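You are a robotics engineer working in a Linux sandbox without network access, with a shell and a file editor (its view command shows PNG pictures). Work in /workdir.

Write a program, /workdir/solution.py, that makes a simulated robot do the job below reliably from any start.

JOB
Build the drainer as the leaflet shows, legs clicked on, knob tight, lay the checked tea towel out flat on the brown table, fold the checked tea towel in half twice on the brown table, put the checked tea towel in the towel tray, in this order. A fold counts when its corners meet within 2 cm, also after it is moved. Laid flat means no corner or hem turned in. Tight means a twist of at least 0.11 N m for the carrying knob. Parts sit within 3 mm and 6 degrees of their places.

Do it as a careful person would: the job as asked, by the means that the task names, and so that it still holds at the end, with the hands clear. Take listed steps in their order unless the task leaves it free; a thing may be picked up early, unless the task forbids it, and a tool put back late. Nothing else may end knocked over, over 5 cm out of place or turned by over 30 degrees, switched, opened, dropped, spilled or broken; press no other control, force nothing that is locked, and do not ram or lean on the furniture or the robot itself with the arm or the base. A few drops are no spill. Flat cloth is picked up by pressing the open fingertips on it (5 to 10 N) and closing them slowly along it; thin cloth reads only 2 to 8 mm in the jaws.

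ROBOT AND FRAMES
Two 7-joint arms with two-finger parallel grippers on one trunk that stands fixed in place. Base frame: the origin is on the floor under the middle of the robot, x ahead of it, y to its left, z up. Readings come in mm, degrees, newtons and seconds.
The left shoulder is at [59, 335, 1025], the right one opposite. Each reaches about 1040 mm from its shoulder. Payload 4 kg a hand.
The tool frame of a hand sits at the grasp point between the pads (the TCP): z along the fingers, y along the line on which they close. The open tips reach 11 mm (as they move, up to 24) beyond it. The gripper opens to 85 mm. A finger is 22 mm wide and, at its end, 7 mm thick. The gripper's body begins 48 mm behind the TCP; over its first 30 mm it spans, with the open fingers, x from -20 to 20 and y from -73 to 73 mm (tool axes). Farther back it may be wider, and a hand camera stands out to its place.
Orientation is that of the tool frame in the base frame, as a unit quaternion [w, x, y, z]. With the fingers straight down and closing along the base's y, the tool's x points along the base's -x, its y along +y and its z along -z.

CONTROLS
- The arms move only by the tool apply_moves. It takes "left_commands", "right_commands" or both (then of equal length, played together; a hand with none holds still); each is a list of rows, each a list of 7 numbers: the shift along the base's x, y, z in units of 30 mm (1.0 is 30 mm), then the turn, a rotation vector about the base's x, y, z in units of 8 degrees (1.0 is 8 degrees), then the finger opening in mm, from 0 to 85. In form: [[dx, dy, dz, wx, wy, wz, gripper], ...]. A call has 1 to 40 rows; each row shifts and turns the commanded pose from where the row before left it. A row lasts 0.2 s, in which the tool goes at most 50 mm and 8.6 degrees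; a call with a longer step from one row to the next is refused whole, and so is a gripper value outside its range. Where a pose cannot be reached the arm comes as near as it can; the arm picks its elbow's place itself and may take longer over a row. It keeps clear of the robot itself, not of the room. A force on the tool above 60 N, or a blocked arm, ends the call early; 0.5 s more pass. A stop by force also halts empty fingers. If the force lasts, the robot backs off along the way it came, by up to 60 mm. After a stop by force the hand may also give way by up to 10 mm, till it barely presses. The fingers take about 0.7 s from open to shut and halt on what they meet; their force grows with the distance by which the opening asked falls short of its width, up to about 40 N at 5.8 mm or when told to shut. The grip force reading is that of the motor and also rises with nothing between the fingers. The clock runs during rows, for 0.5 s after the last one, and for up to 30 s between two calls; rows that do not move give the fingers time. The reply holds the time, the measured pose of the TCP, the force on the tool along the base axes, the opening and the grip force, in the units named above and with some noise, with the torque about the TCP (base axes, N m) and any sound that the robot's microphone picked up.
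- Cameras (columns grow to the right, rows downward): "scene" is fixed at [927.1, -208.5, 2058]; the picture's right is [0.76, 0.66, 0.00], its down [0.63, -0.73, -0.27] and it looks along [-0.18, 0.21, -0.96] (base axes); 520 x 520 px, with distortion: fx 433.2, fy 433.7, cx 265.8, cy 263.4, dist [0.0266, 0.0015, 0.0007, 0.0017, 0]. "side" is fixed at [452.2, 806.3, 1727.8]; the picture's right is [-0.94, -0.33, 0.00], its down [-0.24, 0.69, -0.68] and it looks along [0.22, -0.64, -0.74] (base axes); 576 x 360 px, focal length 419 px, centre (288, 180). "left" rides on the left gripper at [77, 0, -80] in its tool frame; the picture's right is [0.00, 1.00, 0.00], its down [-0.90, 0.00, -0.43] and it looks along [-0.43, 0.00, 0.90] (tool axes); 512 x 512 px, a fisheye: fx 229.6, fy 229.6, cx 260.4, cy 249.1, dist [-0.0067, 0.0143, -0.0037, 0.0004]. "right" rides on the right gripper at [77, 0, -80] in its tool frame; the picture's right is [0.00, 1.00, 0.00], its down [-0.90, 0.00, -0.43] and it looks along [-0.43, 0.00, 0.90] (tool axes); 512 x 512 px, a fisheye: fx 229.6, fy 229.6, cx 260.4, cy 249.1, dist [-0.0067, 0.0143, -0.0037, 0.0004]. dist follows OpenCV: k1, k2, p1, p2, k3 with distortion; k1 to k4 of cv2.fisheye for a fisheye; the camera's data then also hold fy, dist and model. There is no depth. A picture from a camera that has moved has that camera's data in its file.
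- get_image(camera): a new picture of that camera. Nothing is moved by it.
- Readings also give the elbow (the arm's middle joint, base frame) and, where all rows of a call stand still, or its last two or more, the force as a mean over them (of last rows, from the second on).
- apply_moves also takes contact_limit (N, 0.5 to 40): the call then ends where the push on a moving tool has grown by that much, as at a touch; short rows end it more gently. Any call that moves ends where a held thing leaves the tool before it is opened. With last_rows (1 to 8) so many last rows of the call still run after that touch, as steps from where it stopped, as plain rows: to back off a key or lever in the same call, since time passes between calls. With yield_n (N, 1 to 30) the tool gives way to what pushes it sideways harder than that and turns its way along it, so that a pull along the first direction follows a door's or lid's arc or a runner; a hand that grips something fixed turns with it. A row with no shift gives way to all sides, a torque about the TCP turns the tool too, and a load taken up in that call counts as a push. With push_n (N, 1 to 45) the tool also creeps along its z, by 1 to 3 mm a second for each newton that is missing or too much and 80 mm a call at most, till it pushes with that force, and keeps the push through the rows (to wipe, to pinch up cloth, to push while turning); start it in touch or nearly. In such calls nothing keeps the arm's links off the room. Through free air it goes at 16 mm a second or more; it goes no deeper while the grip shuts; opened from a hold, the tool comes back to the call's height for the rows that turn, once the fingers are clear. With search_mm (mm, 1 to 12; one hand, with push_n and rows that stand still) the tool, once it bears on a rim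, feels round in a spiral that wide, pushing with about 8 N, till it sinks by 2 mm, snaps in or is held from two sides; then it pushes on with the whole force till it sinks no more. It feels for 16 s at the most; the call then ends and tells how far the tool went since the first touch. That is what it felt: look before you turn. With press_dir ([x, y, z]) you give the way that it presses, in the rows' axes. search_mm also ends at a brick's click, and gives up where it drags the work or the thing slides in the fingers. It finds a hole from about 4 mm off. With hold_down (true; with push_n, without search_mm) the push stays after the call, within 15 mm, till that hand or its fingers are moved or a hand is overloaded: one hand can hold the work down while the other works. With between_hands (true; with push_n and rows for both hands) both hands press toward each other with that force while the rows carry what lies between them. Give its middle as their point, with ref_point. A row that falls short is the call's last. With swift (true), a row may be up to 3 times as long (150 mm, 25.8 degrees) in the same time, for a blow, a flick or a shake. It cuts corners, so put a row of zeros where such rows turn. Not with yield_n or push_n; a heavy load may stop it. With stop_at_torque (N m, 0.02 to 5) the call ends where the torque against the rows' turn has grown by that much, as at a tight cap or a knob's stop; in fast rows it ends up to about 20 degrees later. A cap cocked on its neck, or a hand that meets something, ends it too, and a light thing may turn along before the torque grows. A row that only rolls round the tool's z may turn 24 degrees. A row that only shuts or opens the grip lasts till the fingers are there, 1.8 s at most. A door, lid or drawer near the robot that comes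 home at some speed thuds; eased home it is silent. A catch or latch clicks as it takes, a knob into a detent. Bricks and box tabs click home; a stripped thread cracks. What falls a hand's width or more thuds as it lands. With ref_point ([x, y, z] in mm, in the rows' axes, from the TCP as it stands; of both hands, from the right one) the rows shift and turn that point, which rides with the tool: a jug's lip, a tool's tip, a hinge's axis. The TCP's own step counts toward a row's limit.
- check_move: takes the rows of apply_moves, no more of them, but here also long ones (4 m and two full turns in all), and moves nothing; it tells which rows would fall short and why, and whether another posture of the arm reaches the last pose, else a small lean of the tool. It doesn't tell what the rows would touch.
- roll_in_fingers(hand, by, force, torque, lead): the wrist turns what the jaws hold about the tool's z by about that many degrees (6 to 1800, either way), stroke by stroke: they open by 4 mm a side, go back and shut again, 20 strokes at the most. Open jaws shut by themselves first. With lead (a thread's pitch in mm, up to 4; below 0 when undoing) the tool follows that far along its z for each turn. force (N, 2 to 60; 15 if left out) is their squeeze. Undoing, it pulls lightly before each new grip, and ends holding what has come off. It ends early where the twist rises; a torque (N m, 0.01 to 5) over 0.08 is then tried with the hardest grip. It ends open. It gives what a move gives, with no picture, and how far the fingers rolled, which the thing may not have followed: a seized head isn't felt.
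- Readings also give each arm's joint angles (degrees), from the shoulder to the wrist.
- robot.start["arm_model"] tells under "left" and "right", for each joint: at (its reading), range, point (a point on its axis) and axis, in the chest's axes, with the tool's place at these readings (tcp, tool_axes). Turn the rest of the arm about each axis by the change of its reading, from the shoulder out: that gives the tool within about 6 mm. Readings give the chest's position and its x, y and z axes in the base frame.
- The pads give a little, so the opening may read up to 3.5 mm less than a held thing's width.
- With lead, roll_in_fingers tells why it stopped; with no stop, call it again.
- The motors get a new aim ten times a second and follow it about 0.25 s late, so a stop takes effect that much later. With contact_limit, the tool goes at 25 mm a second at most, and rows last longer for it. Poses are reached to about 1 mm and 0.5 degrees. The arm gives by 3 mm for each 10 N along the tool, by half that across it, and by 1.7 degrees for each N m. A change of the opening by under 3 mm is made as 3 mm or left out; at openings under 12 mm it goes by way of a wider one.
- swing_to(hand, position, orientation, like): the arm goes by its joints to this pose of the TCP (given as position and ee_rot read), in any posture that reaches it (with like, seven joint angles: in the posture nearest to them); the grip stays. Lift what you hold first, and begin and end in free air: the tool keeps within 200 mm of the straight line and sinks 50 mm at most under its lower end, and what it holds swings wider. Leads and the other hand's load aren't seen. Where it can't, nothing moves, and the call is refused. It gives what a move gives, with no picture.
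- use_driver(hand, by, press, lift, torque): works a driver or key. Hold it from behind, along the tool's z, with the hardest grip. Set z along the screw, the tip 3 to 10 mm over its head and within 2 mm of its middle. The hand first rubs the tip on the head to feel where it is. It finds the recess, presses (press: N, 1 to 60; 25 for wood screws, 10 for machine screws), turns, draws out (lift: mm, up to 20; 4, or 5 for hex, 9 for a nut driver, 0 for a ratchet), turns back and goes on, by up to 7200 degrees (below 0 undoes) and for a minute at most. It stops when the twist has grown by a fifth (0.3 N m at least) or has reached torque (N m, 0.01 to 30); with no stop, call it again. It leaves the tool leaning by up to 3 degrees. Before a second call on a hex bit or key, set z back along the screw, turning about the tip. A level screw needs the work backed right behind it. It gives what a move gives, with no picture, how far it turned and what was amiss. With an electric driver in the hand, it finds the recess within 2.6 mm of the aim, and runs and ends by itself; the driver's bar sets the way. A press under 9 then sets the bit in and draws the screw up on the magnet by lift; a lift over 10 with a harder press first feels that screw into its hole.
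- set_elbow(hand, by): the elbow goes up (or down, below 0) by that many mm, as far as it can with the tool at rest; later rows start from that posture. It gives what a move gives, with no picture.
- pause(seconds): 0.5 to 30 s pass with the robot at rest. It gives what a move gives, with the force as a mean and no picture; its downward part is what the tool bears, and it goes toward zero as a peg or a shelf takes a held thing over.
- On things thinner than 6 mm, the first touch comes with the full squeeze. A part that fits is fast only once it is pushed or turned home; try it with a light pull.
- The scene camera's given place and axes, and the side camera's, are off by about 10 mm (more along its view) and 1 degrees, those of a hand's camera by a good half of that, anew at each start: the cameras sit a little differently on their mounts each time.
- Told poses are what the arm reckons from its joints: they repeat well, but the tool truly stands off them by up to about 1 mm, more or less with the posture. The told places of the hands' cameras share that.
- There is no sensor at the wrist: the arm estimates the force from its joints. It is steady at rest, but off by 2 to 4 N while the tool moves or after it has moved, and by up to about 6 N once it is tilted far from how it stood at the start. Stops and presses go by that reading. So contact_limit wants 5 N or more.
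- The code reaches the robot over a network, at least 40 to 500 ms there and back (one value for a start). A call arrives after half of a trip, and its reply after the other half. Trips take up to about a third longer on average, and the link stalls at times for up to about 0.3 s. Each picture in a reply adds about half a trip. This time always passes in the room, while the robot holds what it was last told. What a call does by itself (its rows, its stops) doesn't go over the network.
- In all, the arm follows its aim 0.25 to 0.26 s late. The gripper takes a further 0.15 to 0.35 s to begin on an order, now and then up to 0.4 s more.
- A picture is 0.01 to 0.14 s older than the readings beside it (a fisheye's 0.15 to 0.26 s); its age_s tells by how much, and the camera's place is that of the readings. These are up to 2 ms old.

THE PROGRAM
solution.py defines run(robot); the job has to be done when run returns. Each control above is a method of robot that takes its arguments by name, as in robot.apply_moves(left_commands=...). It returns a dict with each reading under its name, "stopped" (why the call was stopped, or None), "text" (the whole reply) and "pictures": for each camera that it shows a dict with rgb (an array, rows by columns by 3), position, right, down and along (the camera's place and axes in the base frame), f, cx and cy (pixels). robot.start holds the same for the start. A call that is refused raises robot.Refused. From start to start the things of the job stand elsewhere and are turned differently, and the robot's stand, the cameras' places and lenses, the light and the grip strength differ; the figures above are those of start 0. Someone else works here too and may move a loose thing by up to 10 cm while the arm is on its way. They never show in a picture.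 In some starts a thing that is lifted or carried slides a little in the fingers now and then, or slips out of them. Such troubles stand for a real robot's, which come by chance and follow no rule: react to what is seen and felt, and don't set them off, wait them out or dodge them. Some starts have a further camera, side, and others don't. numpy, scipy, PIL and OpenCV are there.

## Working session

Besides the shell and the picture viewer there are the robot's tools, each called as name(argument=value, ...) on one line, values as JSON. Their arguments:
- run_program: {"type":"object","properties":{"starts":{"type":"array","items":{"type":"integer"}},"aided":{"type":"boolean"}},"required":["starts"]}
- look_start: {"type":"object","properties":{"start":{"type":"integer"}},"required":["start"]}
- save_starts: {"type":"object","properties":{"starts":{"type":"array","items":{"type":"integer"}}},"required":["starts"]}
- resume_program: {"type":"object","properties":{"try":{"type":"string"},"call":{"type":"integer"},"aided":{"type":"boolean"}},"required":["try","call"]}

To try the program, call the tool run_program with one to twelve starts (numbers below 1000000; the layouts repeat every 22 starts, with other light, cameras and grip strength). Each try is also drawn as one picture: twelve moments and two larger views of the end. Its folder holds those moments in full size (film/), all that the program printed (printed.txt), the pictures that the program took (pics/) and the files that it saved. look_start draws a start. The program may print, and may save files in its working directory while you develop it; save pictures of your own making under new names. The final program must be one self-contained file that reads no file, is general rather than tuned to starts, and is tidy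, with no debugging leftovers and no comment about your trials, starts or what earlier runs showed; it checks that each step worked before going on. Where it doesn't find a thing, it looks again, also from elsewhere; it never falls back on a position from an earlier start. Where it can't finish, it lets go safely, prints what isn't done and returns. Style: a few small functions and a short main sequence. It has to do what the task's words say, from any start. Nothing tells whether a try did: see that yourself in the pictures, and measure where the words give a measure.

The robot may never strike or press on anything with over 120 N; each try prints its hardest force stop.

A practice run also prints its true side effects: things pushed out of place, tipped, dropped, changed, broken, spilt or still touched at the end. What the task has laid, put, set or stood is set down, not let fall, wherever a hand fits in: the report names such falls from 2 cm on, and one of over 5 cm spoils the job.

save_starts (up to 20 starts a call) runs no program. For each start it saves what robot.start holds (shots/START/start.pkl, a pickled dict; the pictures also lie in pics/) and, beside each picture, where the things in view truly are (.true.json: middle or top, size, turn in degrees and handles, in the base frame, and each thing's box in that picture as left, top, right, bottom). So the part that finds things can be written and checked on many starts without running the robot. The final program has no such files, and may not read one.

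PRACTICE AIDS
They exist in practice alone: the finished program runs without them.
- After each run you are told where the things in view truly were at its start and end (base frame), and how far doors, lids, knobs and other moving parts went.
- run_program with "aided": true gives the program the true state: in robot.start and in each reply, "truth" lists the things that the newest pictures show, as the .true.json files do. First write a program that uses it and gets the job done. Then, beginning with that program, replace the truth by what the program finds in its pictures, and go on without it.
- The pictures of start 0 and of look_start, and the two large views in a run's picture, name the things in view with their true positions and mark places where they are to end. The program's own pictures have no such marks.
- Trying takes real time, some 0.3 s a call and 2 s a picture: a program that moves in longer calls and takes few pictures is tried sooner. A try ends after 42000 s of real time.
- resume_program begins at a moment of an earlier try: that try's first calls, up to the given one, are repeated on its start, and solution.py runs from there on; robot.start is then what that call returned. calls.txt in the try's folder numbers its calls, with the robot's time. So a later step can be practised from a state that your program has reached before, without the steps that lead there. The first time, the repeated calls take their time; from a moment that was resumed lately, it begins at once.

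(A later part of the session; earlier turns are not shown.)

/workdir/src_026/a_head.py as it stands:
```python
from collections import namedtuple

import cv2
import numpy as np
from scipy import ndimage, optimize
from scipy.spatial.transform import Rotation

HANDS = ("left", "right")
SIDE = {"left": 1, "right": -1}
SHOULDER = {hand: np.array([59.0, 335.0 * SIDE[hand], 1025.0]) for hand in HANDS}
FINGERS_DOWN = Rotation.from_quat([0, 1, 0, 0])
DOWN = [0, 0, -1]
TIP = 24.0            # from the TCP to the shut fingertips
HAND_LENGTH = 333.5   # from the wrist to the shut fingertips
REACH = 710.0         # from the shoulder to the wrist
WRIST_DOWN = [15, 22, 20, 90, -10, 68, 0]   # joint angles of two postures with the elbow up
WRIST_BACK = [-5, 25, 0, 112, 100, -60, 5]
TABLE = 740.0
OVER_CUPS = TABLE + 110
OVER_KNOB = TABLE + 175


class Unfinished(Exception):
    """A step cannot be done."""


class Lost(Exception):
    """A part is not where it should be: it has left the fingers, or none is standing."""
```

```bash
cd /workdir && cat src/a_head.py src/b_motion.py src/c_camera.py src/d_sight.py
```

```text
from collections import namedtuple
from itertools import product

import cv2
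import numpy as np
from scipy import ndimage, optimize
from scipy.spatial.transform import Rotation

HANDS = ("left", "right")
SIDE = {"left": 1, "right": -1}
SHOULDER = {hand: np.array([59.0, 335.0 * SIDE[hand], 1025.0]) for hand in HANDS}
FINGERS_DOWN = Rotation.from_quat([0, 1, 0, 0])
DOWN = [0, 0, -1]
TIP = 24.0            # from the TCP to the shut fingertips
HAND_LENGTH = 333.5   # from the wrist to the shut fingertips
REACH = 710.0         # from the shoulder to the wrist
WRIST_DOWN = [15, 22, 20, 90, -10, 68, 0]   # joint angles of two postures with the elbow up
WRIST_BACK = [-5, 25, 0, 112, 100, -60, 5]
TABLE = 740.0
OVER_CUPS = TABLE + 110
OVER_KNOB = TABLE + 175


class Unfinished(Exception):
    """A step cannot be done."""


class Lost(Exception):
    """A part is not where it should be: it has left the fingers, or none is standing."""


# ---------------------------------------------------------------- motion
# A pose holds the place of the shut fingertips, the hand's yaw, and its lean:
# a level vector that points where the fingers point, as long as the angle.

def unit(degrees):
    return np.array([np.cos(np.radians(degrees)), np.sin(np.radians(degrees))])


def bearing(v):
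    return np.degrees(np.arctan2(v[1], v[0]))


def wrap(degrees, period=360.0):
    return (degrees + period / 2) % period - period / 2


def leaning(lean):
    return Rotation.from_rotvec([lean[1], -lean[0], 0], degrees=True)


def turn_of(pose):
    return leaning(pose[4:6]) * Rotation.from_euler("z", pose[3], degrees=True) * FINGERS_DOWN


def posed(tip, turn, rough_yaw):
    """The pose with this turn; its yaw is the one within half a turn of `rough_yaw`."""
    along = turn.apply([0, 0, 1])
    lean = unit(bearing(along)) * np.degrees(np.arccos(np.clip(-along[2], -1, 1)))
    yaw = bearing((leaning(lean).inv() * turn).apply([-1, 0, 0]))
    return np.array([*tip, rough_yaw + wrap(yaw - rough_yaw), *lean])


def tip_loss(width):
    """How much shorter the fingers are at this opening."""
    return np.interp(width, [16, 34, 52, 85], [0, 1, 3.7, 13])


def shifted(pose, x=0.0, y=0.0, z=0.0):
    return pose + np.array([x, y, z, 0, 0, 0])


def raised(pose, z):
    return shifted(pose, z=max(0.0, z - pose[2]))


def wrist_of(pose):
    return pose[:3] - turn_of(pose).apply([0, 0, HAND_LENGTH])


def reach_needed(hand, pose):
    return np.linalg.norm(wrist_of(pose) - SHOULDER[hand])


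def in_reach(hand, pose, towards=None):
    """The pose, leaning on `towards` (or away from the shoulder) as far as it takes to reach it."""
    way = np.r_[0, 0, 0, 0, unit(bearing(pose[:2] - SHOULDER[hand][:2]) if towards is None else towards)]
    while reach_needed(hand, pose) > REACH and np.linalg.norm(pose[4:]) < 80:
        pose = pose + way
    return pose


def pose_of(hand, xy, z, heading=0.0, lean=(0.0, 0.0), towards=None):
    """A pose in reach with the hand's camera on the side of `heading`."""
    return in_reach(hand, np.array([xy[0], xy[1], z, heading + 180 * SIDE[hand], *lean], float), towards)


class Arms:
    """Plays paths of poses on the two arms and keeps the newest readings."""

    def __init__(self, robot):
        self.robot = robot
        self.carried = None   # the width of the part in the left hand
        self.opening = {h: float(np.clip(robot.start[h + "_width"], 0, 85)) for h in HANDS}
        self.aim = {h: np.zeros(6) for h in HANDS}
        self.mount = {h: np.zeros(6) for h in HANDS}
        self.take_afresh(robot.start)

    def pose(self, hand):
        w, x, y, z = self.reply[hand + "_ee_rot"]
        turn = Rotation.from_quat([x, y, z, w])
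        return posed(self.reply[hand + "_position"] + turn.apply([0, 0, TIP]), turn, self.aim[hand][3])

    def width(self, hand):
        return self.reply[hand + "_width"]

    def heard(self, sound):
        return any(line.startswith("heard") and sound in line for line in self.reply["text"].splitlines())

    def take(self, reply, exact=False):
        """Note a reply. After a plain move the aim is only nudged towards the noisy reading."""
        self.reply = reply
        for hand in HANDS:
            error = self.pose(hand) - self.aim[hand]
            self.aim[hand] += error * (0.3 if exact and np.abs(error).max() < 2.5 else 1.0)

    def take_afresh(self, reply):
        """Note a reply after any turn of the hands, both pointing down; the joints tell which way round they are wound."""
        for hand in HANDS:
            forearm = np.array(reply[hand + "_position"][:2]) - reply[hand + "_elbow"][:2]
            self.aim[hand][3] = bearing(forearm) + SIDE[hand] * (180 - reply[hand + "_joint angles"][6])
        self.take(reply)

    def row(self, hand, pose, opening):
        before, after = turn_of(self.aim[hand]), turn_of(pose)
        shift = pose[:3] - self.aim[hand][:3] - after.apply([0, 0, TIP]) + before.apply([0, 0, TIP])
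        turn = (after * before.inv()).as_rotvec(degrees=True)
        self.aim[hand], self.opening[hand] = np.array(pose, float), opening
        shift, turn = shift / max(1, np.linalg.norm(shift) / 49), turn / max(1, np.linalg.norm(turn) / 8.5)
        return [*map(float, shift / 30), *map(float, turn / 8), float(opening)]

    def play(self, tracks, **options):
        """Play one pose and opening per row for each hand; False if that was cut short."""
        for first in range(0, len(next(iter(tracks.values()))), 40):
            yaws = {hand: self.aim[hand][3] for hand in tracks}
            commands = {hand + "_commands": [self.row(hand, *step) for step in track[first:first + 40]]
                        for hand, track in tracks.items()}
            reply = self.robot.apply_moves(**commands, **options)
            for hand in tracks if reply["stopped"] else ():
                self.aim[hand][3] = (self.aim[hand][3] + yaws[hand]) / 2
            self.take(reply, exact=not reply["stopped"] and "push_n" not in options)
            if self.carried and abs(self.width("left") - self.carried) > 4:
                self.carried = None
                raise Lost
            if reply["stopped"] or "out of reach" in reply["text"]:
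                return False
        return True

    def move(self, paths, opening=None, step=45.0, turn=8.0, **options):
        """Move each hand in `paths` through its poses, the hands keeping pace with each other."""
        paths = {h: [self.aim[h], *np.atleast_2d(p)] for h, p in paths.items()}
        tracks = {h: [] for h in paths}
        for k in range(1, len(next(iter(paths.values())))):
            spans = [p[k] - p[k - 1] for p in paths.values()]
            rows = max(max(np.linalg.norm(s[:3]) / step, np.linalg.norm(s[3:]) / turn) for s in spans)
            shares = np.linspace(0, 1, max(1, int(np.ceil(rows))) + 1)[1:]
            for (hand, path), span in zip(paths.items(), spans):
                width = self.opening[hand] if opening is None else opening
                tracks[hand] += [(path[k - 1] + s * span, width) for s in shares]
        return self.play(tracks, **options)

    def swing(self, hand, pose, posture):
        """Go to a pose in free air: by the joints, to the posture nearest to the given one, or else straight."""
        turn = turn_of(pose)
        try:
            reply = self.robot.swing_to(hand=hand, position=(pose[:3] - turn.apply([0, 0, TIP])).tolist(),
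                                        orientation=np.roll(turn.as_quat(), 1).tolist(), like=posture)
        except self.robot.Refused:
            self.move({hand: pose})
        else:
            self.aim[hand] = pose.copy()
            self.take(reply)

    def lift_elbow(self, hand):
        self.take(self.robot.set_elbow(hand=hand, by=300), exact=True)

    def fingers(self, hands, openings, **options):
        """Stand still while the fingers go through these openings, one per row."""
        return self.play({h: [(self.aim[h].copy(), w) for w in openings] for h in hands}, **options)

    def picture(self, hand):
        self.robot.pause(seconds=0.5)
        pic = remounted(self.robot.get_image(camera=hand)["pictures"][hand], self.mount[hand])
        return dict(pic, **tints(pic))


# ---------------------------------------------------------------- cameras

def project(pic, points):
    """Pixels (column, row) of points in the base frame, in a hand's fisheye picture."""
    local = (np.asarray(points, float) - pic["position"]) @ np.array([pic["right"], pic["down"], pic["along"]]).T
    radius = np.linalg.norm(local[..., :2], axis=-1, keepdims=True) + 1e-9
    angle = np.arctan2(radius, local[..., 2:])
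    scale = angle * np.polyval([*pic["dist"][::-1], 1], angle ** 2) / radius
    return local[..., :2] * scale * [pic["f"], pic["fy"]] + [pic["cx"], pic["cy"]]


def remounted(pic, mount):
    """The picture with its camera shifted and turned in its own axes."""
    axes = np.array([pic["right"], pic["down"], pic["along"]])
    right, down, along = Rotation.from_rotvec(mount[3:], degrees=True).as_matrix().T @ axes
    return dict(pic, position=pic["position"] + mount[:3] @ axes, right=right, down=down, along=along)


def read(image, pixels):
    return ndimage.map_coordinates(image, [pixels[..., 1], pixels[..., 0]], order=1, cval=np.nan)


def sample(pic, image, points):
    return read(image, project(pic, points))


def grid(low, high, z, grain):
    x, y = np.meshgrid(np.arange(low[0], high[0], grain), np.arange(low[1], high[1], grain), indexing="ij")
    return np.stack([x, y, np.full(x.shape, float(z))], -1)


def disc(radius):
    return cv2.getStructuringElement(cv2.MORPH_ELLIPSE, (2 * int(radius) + 1,) * 2)


def tints(pic):
    """Images that are about 1 on things of a colour and 0 on the table's wood; nan where the gripper may be."""
    rgb = cv2.GaussianBlur(pic["rgb"].astype(np.float32), (0, 0), 0.5) + 4
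    warm, yellow = np.moveaxis(np.log(rgb[..., :2] / rgb[..., 1:]), -1, 0)
    wood = (abs(warm - 0.35) < 0.17) & (abs(yellow - 0.27) < 0.15) & (rgb[..., 0] > 60)
    r, g, b = np.moveaxis(rgb / np.median(rgb[wood], axis=0), -1, 0)
    green = np.clip(np.log(g / r) * 2 - 0.9, 0, 1) * (b < 1.35 * g)
    no_cup = 1 - cv2.dilate(cv2.morphologyEx(green, cv2.MORPH_CLOSE, disc(4)), disc(1))
    images = {"green": green, "light": (b - 1) / 1.5, "blue": np.minimum(1, np.log(b / g) / 0.7), "wood": 1 + np.log(r / b) / 0.6,
              "yellow": np.clip(np.log(g / b) / 0.35, 0, 1) * np.clip(2 * g - 1, 0, 1),
              "pale": np.clip(np.log(b / r) / 0.35, 0, 1) * np.clip(2 * b - 2, 0, 1) * (1 - green),
              "dark": np.clip(np.minimum(0.6 - 0.92 * r + 0.32 * b + 0.9 * np.log(b / r), 2.2 - b), 0, 1) * no_cup,
              "red": np.log(r / g) - np.maximum(0, np.log(g / b)), "white": (g - 1) / 1.3 * (r > 1.1)}
    rows, columns = np.indices(r.shape) - np.reshape([pic["cy"], pic["cx"]], (2, 1, 1))
    hidden = (np.hypot(rows, columns) > 1.08 * pic["f"]) | (rows > 0.16 * pic["f"])
    return {name: np.where(hidden, np.nan, image) for name, image in images.items()}


# ---------------------------------------------------------------- outlines
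# A thing's place is laid out like a hand's pose. An outline takes the eye's
# position in the thing's frame and gives short directed pieces of its edge.

def stance(place):
    return (leaning(place[4:6]) * Rotation.from_euler("z", place[3], degrees=True)).as_matrix()


def placed(place, points):
    return place[:3] + np.asarray(points, float) @ stance(place).T


def pieces(line):
    return np.stack([line[:-1], line[1:]], 1)


def rectangle(size):
    """The top edges of a slab, but for those whose side face is in view."""
    def outline(eye):
        found = []
        for k in range(4):
            out, half, length = unit(90 * k), size[k % 2] / 2, size[1 - k % 2] / 2 - 6
            if eye[:2] @ out < half - 3:
                line = out * half + np.outer(np.linspace(-length, length, 21), unit(90 * k + 90))
                found.append(pieces(np.c_[line, np.zeros(21)]))
        return np.concatenate(found)
    return outline


def round_thing(bottom, top, bottom_radius, top_radius):
    def outline(eye):
        away = bearing(-eye)
        overhang = (top_radius - bottom_radius) * (eye[2] - top) / (top - bottom)
        graze = np.degrees(np.arccos(-min(1, (top_radius + overhang) / (np.linalg.norm(eye[:2]) + 1e-9))))
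        far = np.c_[top_radius * unit(away + np.linspace(-graze, graze, 15)).T, np.full(15, top)]
        near = np.c_[bottom_radius * unit(away + np.linspace(graze, 360 - graze, 6)).T, np.full(6, bottom)]
        sides = [np.linspace(far[-1], near[0], 7), near, np.linspace(near[-1], far[0], 7)]
        return np.concatenate([pieces(line) for line in [far, *sides[:3 * int(graze < 140)]]])
    return outline


def across(pic, edge):
    """The middle and the outward direction, in the picture, of each piece of an edge."""
    ends = project(pic, edge)
    along = ends[..., 1, :] - ends[..., 0, :]
    return ends.mean(-2), along[..., ::-1] * [-1, 1] / (np.linalg.norm(along, axis=-1, keepdims=True) + 1e-9)


def find_edge(pic, image, edge, reach):
    """Where `image` falls most steeply within `reach` pixels of each piece; no direction where it doesn't."""
    middle, outward = across(pic, edge)
    steps = np.arange(-reach - 3, reach + 3.1, 0.25)
    profile = read(image, middle[:, None] + steps[:, None] * outward[:, None])
    fall = -ndimage.gaussian_filter1d(np.nan_to_num(profile), 3.2, axis=1, order=1)[:, 12:-12]
    seen = np.isfinite(profile).all(1) & (fall.max(1) > 0.012)
    return middle + steps[12 + fall.argmax(1), None] * outward, outward * seen[:, None]


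def sighting(pic, thing, place, reach):
    """The pieces of a thing's outline, where the picture has them and which way they face."""
    edge = thing.outline((pic["position"] - place[:3]) @ stance(place))
    return edge, *find_edge(pic, pic[thing.tint], placed(place, edge), reach)


def misses(pic, place, edge, target, outward, bloom):
    return ((project(pic, placed(place, edge)).mean(1) - target) * outward).sum(1) + bloom * outward.any(1)


def fit(pic, thing, place, free, reaches):
    """Adjust the `free` numbers of a place to a picture; also gives the share of the outline that agrees."""
    place, change = np.array(place, float), np.eye(6)[free]
    for reach in reaches:
        seen = sighting(pic, thing, place, reach)
        result = optimize.least_squares(
            lambda x: np.r_[misses(pic, place + x[1:] @ change, *seen, x[0]), 1.5 * x[0], 0.03 * x[1:]],
            np.zeros(len(free) + 1), loss="cauchy", f_scale=max(0.7, reach / 4))
        place += result.x[1:] @ change
    agreed = seen[2].any(1) & (np.abs(result.fun[:len(seen[0])]) < 1.2)
    return place, agreed.sum() / max(1, len(agreed))


def fit_mount(pics, thing, place):
    """How a camera sits on its hand, from several pictures of one thing; also its place and the share that agrees."""
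    x, change = np.zeros(10), np.eye(6)[[0, 1, 3]]
    for reach in (14, 9, 5, 3, 2):
        seen = [sighting(remounted(pic, x[:6]), thing, place + x[6:9] @ change, reach) for pic in pics]

        def all_misses(x):
            found = [misses(remounted(p, x[:6]), place + x[6:9] @ change, *s, x[9]) for p, s in zip(pics, seen)]
            return np.concatenate([*found, x[:6] * [0.04, 0.04, 0.04, 0.4, 0.4, 0.4], x[9:]])

        result = optimize.least_squares(all_misses, x, loss="soft_l1", f_scale=reach / 6)
        x = result.x
    agreed = np.concatenate([s[2].any(1) for s in seen]) & (np.abs(result.fun[:-7]) < 1.2)
    return x[:6], place + x[6:9] @ change, agreed.mean()


# ---------------------------------------------------------------- things

Part = namedtuple("Part", "name tint outline radius height width grip contrast profile")
Slab = namedtuple("Slab", "name tint outline size top mask solid")
LEG = Part("leg", "dark", round_thing(0, 56, 8, 8), 8, 66, 16, 36, 0.3, ((55, 56), (8, 4)))
KNOB = Part("knob", "dark", round_thing(50, 66, 14, 14), 14, 66, 28, 47, 0.42, ((10, 11, 49, 50), (10.5, 6.5, 6.5, 14)))
RING = Part("ring", "yellow", round_thing(0, 9, 17, 17), 17, 9, 34, 1, 0.45, None)
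CUP = Part("cup", "green", round_thing(0, 98, 23.3, 26), 26, 98, 52, 78, 0.45, ((0, 98), (22.8, 26.5)))
BOSS = Part("plate", "light", None, 11, 31, 22, None, None, None)
BASE = Slab("base", "light", rectangle((164, 164)), (164, 164), TABLE + 16, "pale", 0.6)
PLATE = Slab("plate", "light", rectangle((160, 160)), (160, 160), TABLE + 6, "pale", -0.6)
SEATED_PLATE = PLATE._replace(top=TABLE + 78, solid=0)
TRAY = Slab("tray", "blue", rectangle((310, 240)), (310, 240), TABLE + 30, "blue", 0)
PEGS = [(68, 68, 16), (68, -68, 16), (-68, 68, 16), (-68, -68, 16)]   # in the drainer's plan, and above the table
HOLES = [(34, 34, 8), (34, -34, 8), (-34, 34, 8), (-34, -34, 8)]


def contrast(pic, part, spot):
    middle, outward = across(pic, spot + part.outline(pic["position"] - spot))
    gap = 1.6 + part.radius / 16
    steps = np.clip(read(pic[part.tint], middle + np.array([-gap, gap])[:, None, None] * outward), 0, 1)
    return np.nansum(steps[0] - steps[1]) / max(np.isfinite(steps).all(0).sum(), 0.8 * len(middle))


def circle(radius, z):
    return np.c_[radius * unit(np.arange(0, 360, 60)).T, np.full(6, z)]


def paint(image, pic, part, spot, value):
    """Paint over a part that stands on a spot."""
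    body = spot + np.r_[circle(1.2 * part.radius, part.height), circle(part.radius, 0)]
    cv2.fillConvexPoly(image, cv2.convexHull(np.int32(np.round(project(pic, body)))), value)


def standing(pic, z):
    """The parts that a picture shows standing at height z, each with its place."""
    found, claimed = [], np.zeros(pic["dark"].shape, np.uint8)
    for part in (CUP, KNOB, LEG, RING):
        spots = grid((505, -300), (885, 575), z, 1.5 + part.radius / 8).reshape(-1, 3)
        spots = spots[np.linalg.norm(spots[:, :2] - pic["position"][:2], axis=1) < 270]
        rim = circle(0.8 * part.radius, 0.9 * part.height)
        near = ndimage.maximum_filter(np.nan_to_num(pic[part.tint]), 4)
        spots = spots[np.sum(sample(pic, near, spots[:, None] + rim) > 0.45, axis=1) > 4]
        for score, *spot in sorted(((contrast(pic, part, spot), *spot) for spot in spots), reverse=True):
            if score > part.contrast and not sample(pic, claimed, spot + rim.mean(0)[None])[0]:
                found.append((part, fit(pic, part, [*spot, 0, 0, 0], [0, 1], (3, 2))[0]))
                paint(claimed, pic, part, spot, 1)
    return found


def scan(pic, tint, around, reach, grain, yaws, kernel):
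    """The score and the place of the best match, level with and near a point, of a kernel made from offsets along and across."""
    offsets = grid((-60, -60), (61, 61), 0, 1)[..., :2] * grain
    points = grid(around[:2] - reach - 60 * grain, around[:2] + reach + 60 * grain, around[2], grain)
    near = (np.linalg.norm(points - around, axis=-1) < reach) & (points[..., 0] < 880)
    image = np.float32(np.nan_to_num(np.clip(sample(pic, pic[tint], points), 0, 1) - 0.5))
    matches = []
    for yaw in yaws:
        weights = np.float32(kernel(offsets @ unit(yaw), offsets @ unit(yaw + 90)))
        scores = cv2.filter2D(image, -1, weights) * near
        matches.append((scores.max(), *points.reshape(-1, 3)[scores.argmax()], yaw, 0, 0))
    score, *place = max(matches)
    return score, np.array(place)


def averaging(mask):
    return mask / mask.sum()


def lying(pic, slab):
    """The rough place of a rectangular thing in a picture, or None."""
    def kernel(x, y):
        beyond = np.maximum(abs(x) - slab.size[0] / 2, abs(y) - slab.size[1] / 2)
        holes = np.hypot(abs(x) - 34, abs(y) - 34) < 20
        return averaging(abs(beyond + 9) < 5) - averaging(abs(beyond - 9) < 5) + slab.solid * averaging(holes)

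    yaws = np.arange(-45, 45, 2) if slab.size[0] == slab.size[1] else np.arange(-90, 90, 3)
    score, place = scan(pic, slab.mask, np.r_[pic["position"][:2], slab.top], 260, max(slab.size) / 70, yaws, kernel)
    return place if score - abs(slab.solid) / 2 > 0.58 else None


def on_side(part, middle, ground, top):
    """The place of a part that lies with its top towards the bearing `top`."""
    return np.r_[middle[:2] - part.height / 2 * unit(top), ground + part.radius, top, -90 * unit(top)]


def axis_of(part, place):
    return placed(place, np.linspace((0, 0, 0), (0, 0, part.height), 9))


def side_match(pic, part, z, around, reach, yaws, band, ends):
    """How well, and where, a part's side view matches within a band along its edge, its ends counting `ends` times."""
    def kernel(x, y):
        beyond = np.maximum(abs(x) - part.height / 2, abs(y) - np.interp(x + part.height / 2, *part.profile))
        weight = np.where(abs(x) > part.height / 2 - 15, ends, 1)
        return averaging(weight * (abs(beyond + band + 0.5) < band)) - averaging(weight * (abs(beyond - band - 1) < band))

    return scan(pic, part.tint, np.r_[around[:2], z + part.radius], reach, (part.height / 2 + 4 * band) / 45, yaws, kernel)


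def fallen(pic, part, z, reach):
    """The place of a part that lies on its side at height z, or None; its ends tell which part it is and which way round."""
    score, rough = side_match(pic, part, z, pic["position"], reach, np.arange(0, 360, 5), 3, 1)
    if score < 0.38:
        return None
    yaws = rough[3] + np.r_[-10:11:2, 170:191:2]
    matches = [(*side_match(pic, kind, z, rough, 14, yaws, 1.5, 3), kind) for kind in (LEG, KNOB, CUP) if kind.tint == part.tint]
    _, place, kind = max(matches, key=lambda match: match[0])
    return on_side(part, place, z, place[3]) if kind is part else None


def plate_match(pic, places, gap):
    """For each of many places, the share of the plate's edge and holes across which the picture darkens."""
    edge = [(80 * unit(side) + along * unit(side + 90), unit(side)) for side in range(0, 360, 90) for along in range(-70, 71, 20)]
    edge += [(hole[:2] + 27 * unit(side), -unit(side)) for hole in HOLES for side in range(0, 360, 40)]
    points, outward = np.moveaxis(edge, 1, 0)
    leans = Rotation.from_rotvec(np.c_[places[:, 5], -places[:, 4], 0 * places[:, 0]], degrees=True)
    axes = (leans * Rotation.from_euler("z", places[:, 3:4], degrees=True)).as_matrix()[..., :2].transpose(0, 2, 1)
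    image = np.log(np.maximum(1.5 * pic["light"] + 1, 1.3))
    inner, outer = (sample(pic, image, places[:, None, :3] + (points + way * outward) @ axes) for way in (-gap, gap))
    return np.nan_to_num(np.clip((inner - outer) / 0.4, -0.5, 1) * (inner > 0.7)).mean(1)


def tilted_plate(pics, low, high):
    """The plate's place within these bounds, at any tilt, by breeding the best of many guesses; None if it does not show."""
    rng = np.random.default_rng()
    places = rng.uniform(low, high, (50000, 6))
    for gap in np.geomspace(7, 1.5, 14):
        scores = np.mean([plate_match(pic, places, gap) for pic in pics], axis=0)
        best = places[np.argsort(-scores)[:int(12 * gap ** 2)]]
        places = rng.choice(best, 5000) + rng.normal(size=(5000, 6)) * gap ** 1.5 * [0.25, 0.25, 0.35, 0.2, 0.35, 0.35]
    return np.median(best, axis=0) if scores.max() > 0.42 else None
```

```bash
cd /workdir && cat src/e_parts.py
```

```text
# ---------------------------------------------------------------- looking

def look(arms, hand, xy, z=OVER_KNOB, heading=None):
    """A picture from straight above a spot, taken with the fingertips at height z."""
    heading = bearing(xy - SHOULDER[hand][:2]) if heading is None else heading
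    pose = pose_of(hand, xy - 77 * unit(heading), z, heading)
    if not arms.move({hand: pose}):
        arms.move({hand: raised(arms.aim[hand], OVER_KNOB + 60)})
        arms.swing(hand, in_reach(hand, raised(pose, OVER_KNOB + 60)), WRIST_DOWN)
        arms.move({hand: pose})
    return arms.picture(hand)


def locate(arms, hand, slab, last=None, z=OVER_KNOB, heading=-30.0):
    """The place of a slab, seen from above it; the search begins where it was `last`."""
    views = [(np.array([x, y * SIDE[hand]], float), z + 70)
             for x, y in ((640, 330), (780, 330), (640, 130), (780, 130), (680, 480), (560, 300), (680, -60))]
    if last is not None:
        views = [(last[:2], z), (last[:2], z + 90), *views]
    for xy, height in views:
        pic = look(arms, hand, xy, height, heading)
        place = lying(pic, slab)
        if place is not None and np.linalg.norm(place[:2] - pic["position"][:2]) > 40:
            pic = look(arms, hand, place[:2], z, heading)
            place = lying(pic, slab)
        if place is not None and np.linalg.norm(place[:2] - pic["position"][:2]) < 70:
            place, share = fit(pic, slab, place, [0, 1, 3], (8, 4, 2))
            if share > 0.4:
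                return place if last is None else np.r_[place[:3], last[3] + wrap(place[3] - last[3], 90), 0, 0]
    raise Unfinished(f"the {slab.name} is not to be found")


def calibrate(arms, hand, slab):
    """Find a slab, and from four sides of it how the hand's camera is mounted."""
    for _ in range(3):
        place = locate(arms, hand, slab, heading=-135.0 * SIDE[hand])
        pics = [look(arms, hand, place[:2] + ahead * unit(heading * SIDE[hand]), TABLE + z, heading * SIDE[hand])
                for heading, ahead, z in ((-135, -55, 130), (-45, 55, 240), (135, -55, 240), (45, -55, 130))]
        mount, place, share = fit_mount(pics, slab, place)
        if share > 0.5:
            arms.mount[hand] += mount
            return place
    raise Unfinished(f"the {hand} camera's views of the {slab.name} disagree")


def beside(drainer, place, margin):
    return np.abs((place[..., :3] - drainer[:3]) @ stance(drainer))[..., :2].max(-1) > 82 + margin


class Drainer:
    """The drainer as far as it is built. A seat is a point of its plan with a height above the table."""

    def __init__(self, place):
        self.slab, self.place, self.floor, self.mounted = BASE, place, TABLE + 8, []

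    def spot(self, seat):
        return np.r_[placed(self.place, seat)[:2], TABLE + seat[2]]

    def find(self, arms, z=OVER_KNOB + 20):
        self.place = locate(arms, "left", self.slab, self.place, z, self.place[3] - 30)

    def ground(self, point):
        return TABLE if beside(self.place, point, 0) else self.floor

    def body(self):
        """The rim, the pegs and the floor as upright cylinders."""
        rim = [(78 * unit(side) + along * unit(side + 90), 4, self.slab.top) for side in range(0, 360, 90) for along in range(-78, 78, 8)]
        floor = [((x, y), 30, self.floor) for x in (-50, 0, 50) for y in (-50, 0, 50)]
        pegs = [(peg[:2], 7, TABLE + 28) for peg in PEGS]
        return [(*self.spot((*xy, 0))[:2], radius, top) for xy, radius, top in rim + floor + pegs]

    def look_past(self, arms, xy, z=OVER_KNOB + 20):
        """A picture from above a spot, with the mounted parts painted out."""
        pic = look(arms, "left", np.array(xy[:2], float), z)
        for part, seat in self.mounted:
            paint(pic[part.tint], pic, part, self.spot(seat), np.nan)
        return pic


def loose_parts(pic, drainer):
    return [(kind, place) for kind, place in standing(pic, TABLE) if beside(drainer.place, place, 2 + kind.radius / 2)]


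def obstacles_round(part, place, seen, drainer):
    """The drainer and the parts seen, but for the one at `place`, as rows of x, y, radius and top."""
    others = [(kind, p) for kind, p in seen if np.linalg.norm((axis_of(part, place) - p[:3])[:, :2], axis=1).min() > part.radius + 6]
    others += [(kind, drainer.spot(seat)) for kind, seat in drainer.mounted]
    return np.array([(*p[:2], kind.radius, p[2] + kind.height) for kind, p in others] + drainer.body())


def find_part(arms, part, drainer):
    """The place of a part that stands on the table, and the obstacles round it."""
    seen = []
    for view in ((620, 170), (620, -40), (730, 70), (550, 70), (620, -200), (780, 260), (640, 480), (780, 450)):
        found = loose_parts(drainer.look_past(arms, view), drainer)
        seen += found
        for rough in sorted((p for kind, p in found if kind is part), key=lambda p: -p[1]):
            close = loose_parts(drainer.look_past(arms, rough, OVER_KNOB), drainer)
            seen += close
            for place in (p for kind, p in close if kind is part and np.linalg.norm(p - rough) < 15):
                return place, obstacles_round(part, place, seen, drainer)
    raise Lost


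def strays(pic, part, drainer, reach):
    """The places, near the camera, where a part seems to stand on the drainer or to lie on its side."""
    places = [place for kind, place in standing(pic, drainer.floor)
              if kind is part and drainer.ground(place) > TABLE and np.linalg.norm(place[:2] - pic["position"][:2]) < reach]
    for z in (drainer.floor, TABLE) if part.profile else ():
        place = fallen(pic, part, z, reach)
        if place is not None and drainer.ground(axis_of(part, place).mean(0)) == z:
            places.append(place)
    return places


def find_stray(arms, part, drainer):
    """The place of a stray part and the obstacles round it, or None."""
    views = [(x, y) for k, y in enumerate(range(460, -200, -150)) for x in (570, 720)[::(-1) ** k]]
    for view in [drainer.place, *views]:
        for rough in strays(drainer.look_past(arms, view, OVER_KNOB + 50), part, drainer, 120):
            pic = drainer.look_past(arms, axis_of(part, rough).mean(0), OVER_KNOB + (rough[2] - TABLE) / 2)
            for place in strays(pic, part, drainer, 40):
                seen = loose_parts(pic, drainer) + loose_parts(drainer.look_past(arms, (620, 110)), drainer)
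                return place, obstacles_round(part, place, seen, drainer)
    return None


# ---------------------------------------------------------------- choosing grasps

def opening_for(part):
    return part.width + 16


def carrying(pose, place, goal):
    """The pose that brings a thing, held at `place` in `pose`, to `goal`."""
    turn = Rotation.from_matrix(stance(goal) @ stance(place).T)
    return posed(goal[:3] + turn.apply(pose[:3] - place[:3]), turn * turn_of(pose), 170)


def room(points, obstacles):
    """The least distance of points from upright cylinders."""
    apart = np.linalg.norm(points[:, None, :2] - obstacles[:, :2], axis=2) - obstacles[:, 2]
    return np.maximum(apart, points[:, None, 2] - obstacles[:, 3]).min(initial=100)


def hand_points(pose, opening):
    sections = [(0, 11, 8), (20, 11, 11), (38, 12, 14), (50, 18, 30), (62, 18, 46), (75, 20, 60), (100, 20, 60)]
    points = [(x, share * min(73, opening / 2 + out), -back) for back, thick, out in sections
              for x in (-thick, 0, thick) for share in (-1, -0.7, 0.7, 1)]
    points += [(x, y, -back) for x, back in ((-42, 104), (45, 102), (70, 92), (97, 100)) for y in (-20, 0, 20)]
    return pose[:3] + turn_of(pose).apply(np.concatenate([points, *(circle(48, -back) for back in range(135, 350, 35))]))


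def comfortable(pose):
    """Whether the left arm reaches a pose clear of the partition, with its wrist neither straight nor wound up."""
    outward, reach = bearing(pose[:2] - SHOULDER["left"][:2]), reach_needed("left", pose)
    ahead, aside = pose[4:] @ unit(outward), pose[4:] @ unit(outward + 90)
    bent = -20 < ahead < max(reach / 7 - 50, abs(aside))
    return 340 < reach < REACH and bent and -150 <= pose[3] - 180 - outward <= 145 and wrist_of(pose)[1] < max(380, pose[1] + 10)


def best_grasp(grasps, obstacles, ground):
    """Of the grasps (the part as it is held, a pose and a liking), the best liked that keeps clear of the obstacles."""
    def merit(grasp):
        part, pose, liking = grasp
        clear = room(hand_points(pose, opening_for(part)), obstacles[obstacles[:, 3] > ground])
        return min(12, clear) + 2 * min(0, clear - 3) + liking

    grasps = [grasp for grasp in grasps if comfortable(grasp[1])]
    if not grasps:
        raise Unfinished("a part is out of reach")
    return max(grasps, key=merit)[:2]


def standing_grasps(part, place, yaw=170):
    """The grasps of a standing part; upright ones with this yaw are liked best."""
    outward = bearing(place[:2] - SHOULDER["left"][:2])
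    for heading in outward + np.arange(-145, 141, 10):
        for lean in (0, 8, -8, 15, -15, 22, 30, 40):
            slope = np.tan(np.radians(lean))
            ahead = slope * min(part.height - part.grip, 20) / 2 * unit(heading)
            pose = np.r_[place[:2] + ahead, place[2] + max(part.grip, 1 + 11 * abs(slope)), heading + 180, lean * unit(heading)]
            if reach_needed("left", shifted(pose, z=110)) < REACH:
                yield part, pose, -4 * (lean != 0) - 0.1 * abs(lean) - 0.01 * abs(pose[3] - yaw)


def camera_height(pose):
    return pose[2] + turn_of(pose).apply([97, 0, -100])[2]


def can_stand(pose, place):
    """Whether the hand can lean far enough to stand up a part that it takes in this pose."""
    upright = carrying(pose, place, np.zeros(6))
    return np.hypot(*upright[4:]) < 80 and camera_height(upright) > 28


def slanted(part, place, lean, yaw, side=0):
    """The grasp of a lying part that turns into this lean and yaw when the part stands."""
    pose = carrying(np.r_[0, 0, part.grip + 8, yaw + side, lean * unit(side)], np.zeros(6), place)
    along = turn_of(pose).apply([0, 0, 1])
    spare = part.radius - 1.5 - 11 * abs(unit(lean)[0]) - (part.radius + 15) * abs(unit(side)[1])
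    return shifted(pose, *along * min(12, spare / -along[2]))


def lying_grasps(part, place):
    """The grasps of a part on its side: across it, best slanting towards its foot, or by its two ends."""
    for lean, yaw, side in product((45, 52, 60, 75, 90, 105, 120), (0, 180), (0, 10, -10, 22, -22)):
        pose = slanted(part, place, lean, yaw, side)
        if camera_height(pose) > place[2] + 15:
            yield part, pose, 7 * can_stand(pose, place) - abs(lean - 58) / 15 - abs(side) / 2 - np.random.rand()
    for turn, lean, aside in product((90, -90), (0, 12, -12, 25, -25), (0, 6, -6)) if part.height < 70 else ():
        heading, rising = wrap(place[3] + turn), unit(lean)[1]
        tip = axis_of(part, place).mean(0) + np.r_[(aside + part.radius * rising) * unit(heading), 11 * abs(rising) - part.radius - 5]
        yield part._replace(width=part.height), np.r_[tip, heading + 180, lean * unit(heading)], -3 - abs(aside) / 4 - np.random.rand()


def free_spot(part, pose, place, obstacles):
    """The pose that puts a part, taken at `place` in `pose`, on the table: upright, or else lying ready for a slanted grasp."""
    if can_stand(pose, place):
        goals = [(np.r_[0, 0, TABLE, yaw, 0, 0], []) for yaw in range(0, 360, 20)]
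    else:
        sides = [on_side(part, np.zeros(2), TABLE, top) for top in range(0, 360, 20)]
        goals = [(goal, [slanted(part, goal, *hold)]) for goal in sides for hold in ((45, 0), (60, 180))]
    spots = [spot for spot in grid((560, -40), (710, 250), 0, 14).reshape(-1, 3)
             if np.linalg.norm(spot[:2] - SHOULDER["left"][:2]) < 650]
    options = []
    for goal, later in goals:
        poses = [carrying(pose, place, goal), *later]
        hand, axis = np.concatenate([hand_points(p, opening_for(part)) for p in poses]), axis_of(part, goal)
        for spot in spots:
            clear = min(30, room(hand + spot, obstacles), room(axis + spot, obstacles) - part.radius)
            merit = clear - max(0, 630 - spot[0]) / 8 - abs(poses[0][3] - pose[3]) / 40
            options.append((merit, [shifted(p, *spot) for p in poses]))
    return next(poses[0] for _, poses in sorted(options, key=lambda option: -option[0]) if all(map(comfortable, poses)))


# ---------------------------------------------------------------- handling parts

def hover(arms, pose, z, opening=None):
    return arms.move({"left": in_reach("left", raised(pose, z))}, opening)


def rise(arms, z):
    pose = shifted(arms.aim["left"], z=15)
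    arms.move({"left": [pose, in_reach("left", raised(pose, z))]})


def lower(arms, goal, early):
    """Go over a pose and down to it, feeling for a touch from `early` mm above; gives the height that is left."""
    over = [in_reach("left", raised(goal, z)) for z in (arms.aim["left"][2], min(arms.aim["left"][2], goal[2] + 100))]
    arms.move({"left": [*over, shifted(goal, z=early)]})
    arms.move({"left": shifted(goal, z=-10)}, step=4, contact_limit=7)
    return arms.aim["left"][2] - goal[2]


def release(arms, opening, z=OVER_KNOB):
    arms.carried = None
    arms.fingers(["left"], [opening])
    rise(arms, z)


def grasp(arms, part, give=3.5):
    """Shut the fingers and lift the part above the others; if they do not meet its width, open them and rise."""
    arms.fingers(["left"], [0])
    if abs(arms.width("left") - part.width + 0.5) > give:
        release(arms, opening_for(part))
        return False
    arms.carried = arms.width("left")
    rise(arms, arms.aim["left"][2] + 110)
    return True


def set_aside(arms, part, pose, place, obstacles):
    for _ in range(3):
        goal = free_spot(part, pose, place, obstacles)
        z = arms.aim["left"][2]
        hover(arms, np.r_[goal[:3], (goal[3] + arms.aim["left"][3]) / 2, 0, 0], z)
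        if lower(arms, goal, 30) < 18:
            return release(arms, opening_for(part))
        rise(arms, z)
        obstacles = np.r_[obstacles, [[*goal[:2], 30, OVER_CUPS]]]
    raise Unfinished(f"there is no room to set a {part.name} down")


def pick_up(arms, part, drainer, yaw):
    """End with a part in the upright left hand; gives the grasp, the part's former place and the obstacles round it."""
    for _ in range(6):
        place, obstacles = find_part(arms, part, drainer)
        pose = best_grasp(standing_grasps(part, place, yaw), obstacles, TABLE)[1]
        arms.move({"left": [raised(pose, OVER_CUPS + 20), raised(pose, TABLE + part.height + 30)]}, opening_for(part))
        pic = arms.picture("left")
        now = fit(pic, part, place, [0, 1], (4, 2))[0]
        still_there = np.linalg.norm(now - place) < 5 and contrast(pic, part, now[:3]) > 0.4 * part.contrast
        if not (still_there and arms.move({"left": pose}, step=15)):
            rise(arms, OVER_KNOB)
        elif not grasp(arms, part):
            raise Lost
        elif pose[4:].any():
            set_aside(arms, part, pose, place, obstacles)
        else:
            return pose, place, obstacles
    raise Lost


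def recover(arms, part, drainer):
    """If a part of this kind has strayed, stand it on the table; that may take laying it ready first."""
    for _ in range(6):
        found = find_stray(arms, part, drainer)
        if found is None:
            return
        place, obstacles = found
        grasps = (lying_grasps if place[4:].any() else standing_grasps)(part, place)
        held, pose = best_grasp(grasps, obstacles, drainer.ground(axis_of(part, place).mean(0)))
        arms.lift_elbow("left")
        hover(arms, np.r_[pose[:4], 0, 0], OVER_KNOB + 30, opening_for(held))
        taken = lower(arms, shifted(pose, z=9), 65) < 4 and grasp(arms, held, 6)
        rise(arms, arms.aim["left"][2] + part.grip * place[4:].any() if taken else OVER_KNOB)
        if taken:
            set_aside(arms, held, pose, place, obstacles)
        hover(arms, np.r_[arms.aim["left"][:4], 0, 0], OVER_KNOB + 30)
        if taken and can_stand(pose, place):
            return


# ---------------------------------------------------------------- the drainer

def sink_in(arms, goal, depth, force):
    """Lower the held part into a fit that is `depth` deep, feeling for the way in; True if it got there."""
    def short():
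        return arms.aim["left"][2] - goal[2] > max(1.5, depth / 3.5) and not arms.heard("snap")

    lower(arms, goal, depth + 12)
    if short():
        arms.fingers(["left"], [0] * 4, push_n=8, press_dir=DOWN)
    if short():
        arms.fingers(["left"], [0] * 10, push_n=force, search_mm=4, press_dir=DOWN)
    return not short()


def grip_at(part, drainer, seat):
    """The pose that holds a part on its seat, the camera towards the drainer's middle."""
    heading = bearing(-np.array(seat[:2])) if any(seat[:2]) else -45
    return np.r_[drainer.spot(seat) + [0, 0, part.grip], drainer.place[3] + heading + 180, 0, 0]


def carry_over(arms, part, drainer, seat):
    """Take the held part over its seat, well in from the table's edge, and see that the drainer is still there."""
    over = raised(grip_at(part, drainer, seat), part.grip + (OVER_KNOB if part is CUP else OVER_CUPS + 15))
    way = [arms.aim["left"] + share * (over - arms.aim["left"]) for share in (0.2, 0.75)]
    arms.move({"left": [in_reach("left", np.r_[max(p[0], 630), p[1], over[2], p[3:]]) for p in way] + [over]})
    now, share = fit(arms.picture("left"), drainer.slab, drainer.place, [0, 1, 3], (6, 3, 2))
    if share < 0.25 or np.linalg.norm(now - drainer.place) > 2:
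        drainer.find(arms, OVER_KNOB + part.grip)


def put_on(arms, part, drainer, seat, depth, force=8):
    """Fetch a part and bring it down on its seat, unless it has fallen there; ends holding it."""
    lost = False
    for _ in range(8):
        arms.lift_elbow("left")
        drainer.find(arms)
        try:
            if contrast(arms.picture("left"), part, drainer.spot(seat)) > 0.8 * part.contrast:
                hover(arms, grip_at(part, drainer, seat), OVER_KNOB + 20, opening_for(part) - 6)
                lower(arms, shifted(grip_at(part, drainer, seat), z=10), 20)
                return arms.fingers(["left"], [0])
            if lost:
                recover(arms, part, drainer)
            taken, lost = pick_up(arms, part, drainer, grip_at(part, drainer, seat)[3]), False
            carry_over(arms, part, drainer, seat)
            if sink_in(arms, grip_at(part, drainer, seat), depth, force):
                arms.carried = None
                return
            rise(arms, OVER_KNOB + part.grip)
            set_aside(arms, part, *taken)
        except Lost:
            lost = True
            release(arms, opening_for(part), OVER_KNOB + 30)
    raise Unfinished(f"a {part.name} is lost" if lost else f"a {part.name} does not go into its place")


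def height_at(arms, spot):
    """How far the top of what stands there is above a spot, by touch."""
    arms.fingers(["left"], [0])
    return lower(arms, np.r_[spot, arms.aim["left"][3], 0, 0], 14)


def click_leg_on(arms, drainer, peg):
    put_on(arms, LEG, drainer, peg, 12, 45)
    if not arms.heard("snap"):
        arms.fingers(["left"], [0] * 10, push_n=45)
    clicked, top = arms.heard("snap"), np.r_[arms.aim["left"][:2], TABLE + peg[2] + LEG.height]
    release(arms, opening_for(LEG), OVER_CUPS)
    if not clicked:
        height_at(arms, top)
        arms.fingers(["left"], [0] * 12, push_n=45)
        clicked = arms.heard("snap")
        rise(arms, OVER_CUPS)
        if not clicked and abs(height_at(arms, top)) > 1.5:
            raise Unfinished("a leg does not click on")
        rise(arms, OVER_CUPS)
    drainer.mounted.append((LEG, peg))


def boss_grasp(plate, lean, heading=0.0):
    """The grasp of the plate's boss that has this lean and heading when the plate lies level."""
    pose = np.r_[lean / 16 * unit(heading), 0.6 + 11 * unit(lean)[1], heading + 180, lean * unit(heading)]
    return carrying(pose, np.zeros(6), plate * [1, 1, 1, 0, 1, 1])


def recover_plate(arms, drainer, home):
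    """If the plate has come to rest on or against the legs, lay it back on the table at `home`."""
    x, (low, high) = drainer.place[0], sorted([drainer.place[1], home[1]])
    pics = [look(arms, "left", np.array([x + ahead, (low + high) / 2]), OVER_KNOB + 50, 0.0) for ahead in (40, 150)]
    plate = tilted_plate(pics, [x - 60, low - 90, TABLE + 6, -45, -45, -45], [870, high + 90, TABLE + 90, 45, 45, 45])
    if plate is None or (plate[2] < TABLE + 22 and np.hypot(*plate[4:]) < 3):
        return
    for heading in (0, 30, -30, 60, -60, 90, -90, 135, -135):
        for lean in (12, 20, 30, 42):
            pose = boss_grasp(plate, lean, heading)
            goals = [carrying(pose, plate, home + [0, 0, 0, turn, 0, 0]) for turn in (0, 90, -90, 180)]
            for goal in filter(comfortable, goals if comfortable(pose) else []):
                hover(arms, pose, OVER_KNOB + 30, 44)
                lower(arms, shifted(pose, z=9), 30)
                if not grasp(arms, BOSS):
                    raise Lost
                arms.move({"left": in_reach("left", raised(goal, arms.aim["left"][2]))})
                lower(arms, goal, 20)
                return release(arms, 38)


def try_plate(arms, plate, seat):
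    """Take the plate by its boss and set it on the legs' pins; if it does not go on, put it back."""
    plate = np.r_[plate[:3], seat[3] + wrap(plate[3] - seat[3], 90), 0, 0]
    pose = boss_grasp(plate, 18)
    arms.move({"left": [raised(pose, OVER_CUPS + 20), shifted(pose, z=60)]}, 42)
    now, share = fit(arms.picture("left"), PLATE, plate, [0, 1, 3], (4, 2))
    if not (share > 0.3 and np.linalg.norm(now - plate) < 4 and arms.move({"left": pose}, step=15) and grasp(arms, BOSS)):
        return False
    over = shifted(seat, z=45)
    arms.move({"left": carrying(pose, plate, over)})
    for twist in (0, 0.6, -0.6):
        held, share = fit(arms.picture("left"), PLATE, over, [0, 1, 2, 3], (12, 6, 3, 2))
        before = arms.aim["left"].copy()
        if share > 0.25 and sink_in(arms, carrying(before, held, seat + [0, 0, 0, twist, 0, 0]), 10, 10):
            return True
        arms.move({"left": [raised(arms.aim["left"], before[2]), before]})
    lower(arms, pose, 12)
    return False


def put_plate_on(arms, drainer):
    home = locate(arms, "left", PLATE, heading=0.0)
    for attempt in range(6):
        try:
            if attempt:
                recover_plate(arms, drainer, home)
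            drainer.find(arms, OVER_KNOB)
            seat = raised(drainer.place, SEATED_PLATE.top)
            seated = try_plate(arms, locate(arms, "left", PLATE, home, heading=0.0), seat)
        except Lost:
            seated = False
        release(arms, 38)
        if seated:
            drainer.slab, drainer.place, drainer.floor = SEATED_PLATE, seat, seat[2]
            return drainer.mounted.append((BOSS, (0, 0, 72)))
    raise Unfinished("the plate does not go on the legs")


def screw_knob_on(arms, drainer):
    put_on(arms, KNOB, drainer, (0, 0, 100), 3)
    top = np.r_[arms.aim["left"][:2], TABLE + 92 + KNOB.height]
    arms.fingers(["left"], [0] * 3, push_n=5)
    for _ in range(6):
        arms.take_afresh(arms.robot.roll_in_fingers(hand="left", by=1440, force=20, torque=0.18, lead=1.25))
        arms.opening["left"] = arms.width("left")
        if "torque" in (arms.reply["stopped"] or ""):
            break
    else:
        raise Unfinished("the knob does not get tight")
    rise(arms, OVER_KNOB + 10)
    if abs(height_at(arms, top)) > 2.5:
        raise Unfinished("the knob is not screwed down")
    rise(arms, OVER_KNOB + 10)
    drainer.mounted.append((KNOB, (0, 0, 92)))


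def lay_in(arms, part, drainer, seat, depth):
    put_on(arms, part, drainer, seat, depth)
    release(arms, opening_for(part) - 6)
    drainer.mounted.append((part, seat))


def build_drainer(arms):
    """Legs, plate, ring, knob and cups, in the leaflet's order; gives the drainer's place."""
    drainer = Drainer(calibrate(arms, "left", BASE))
    for peg in PEGS:
        click_leg_on(arms, drainer, peg)
    put_plate_on(arms, drainer)
    lay_in(arms, RING, drainer, (0, 0, 78), 14)
    screw_knob_on(arms, drainer)
    for hole in HOLES:
        lay_in(arms, CUP, drainer, hole, 70)
    return drainer.place
```

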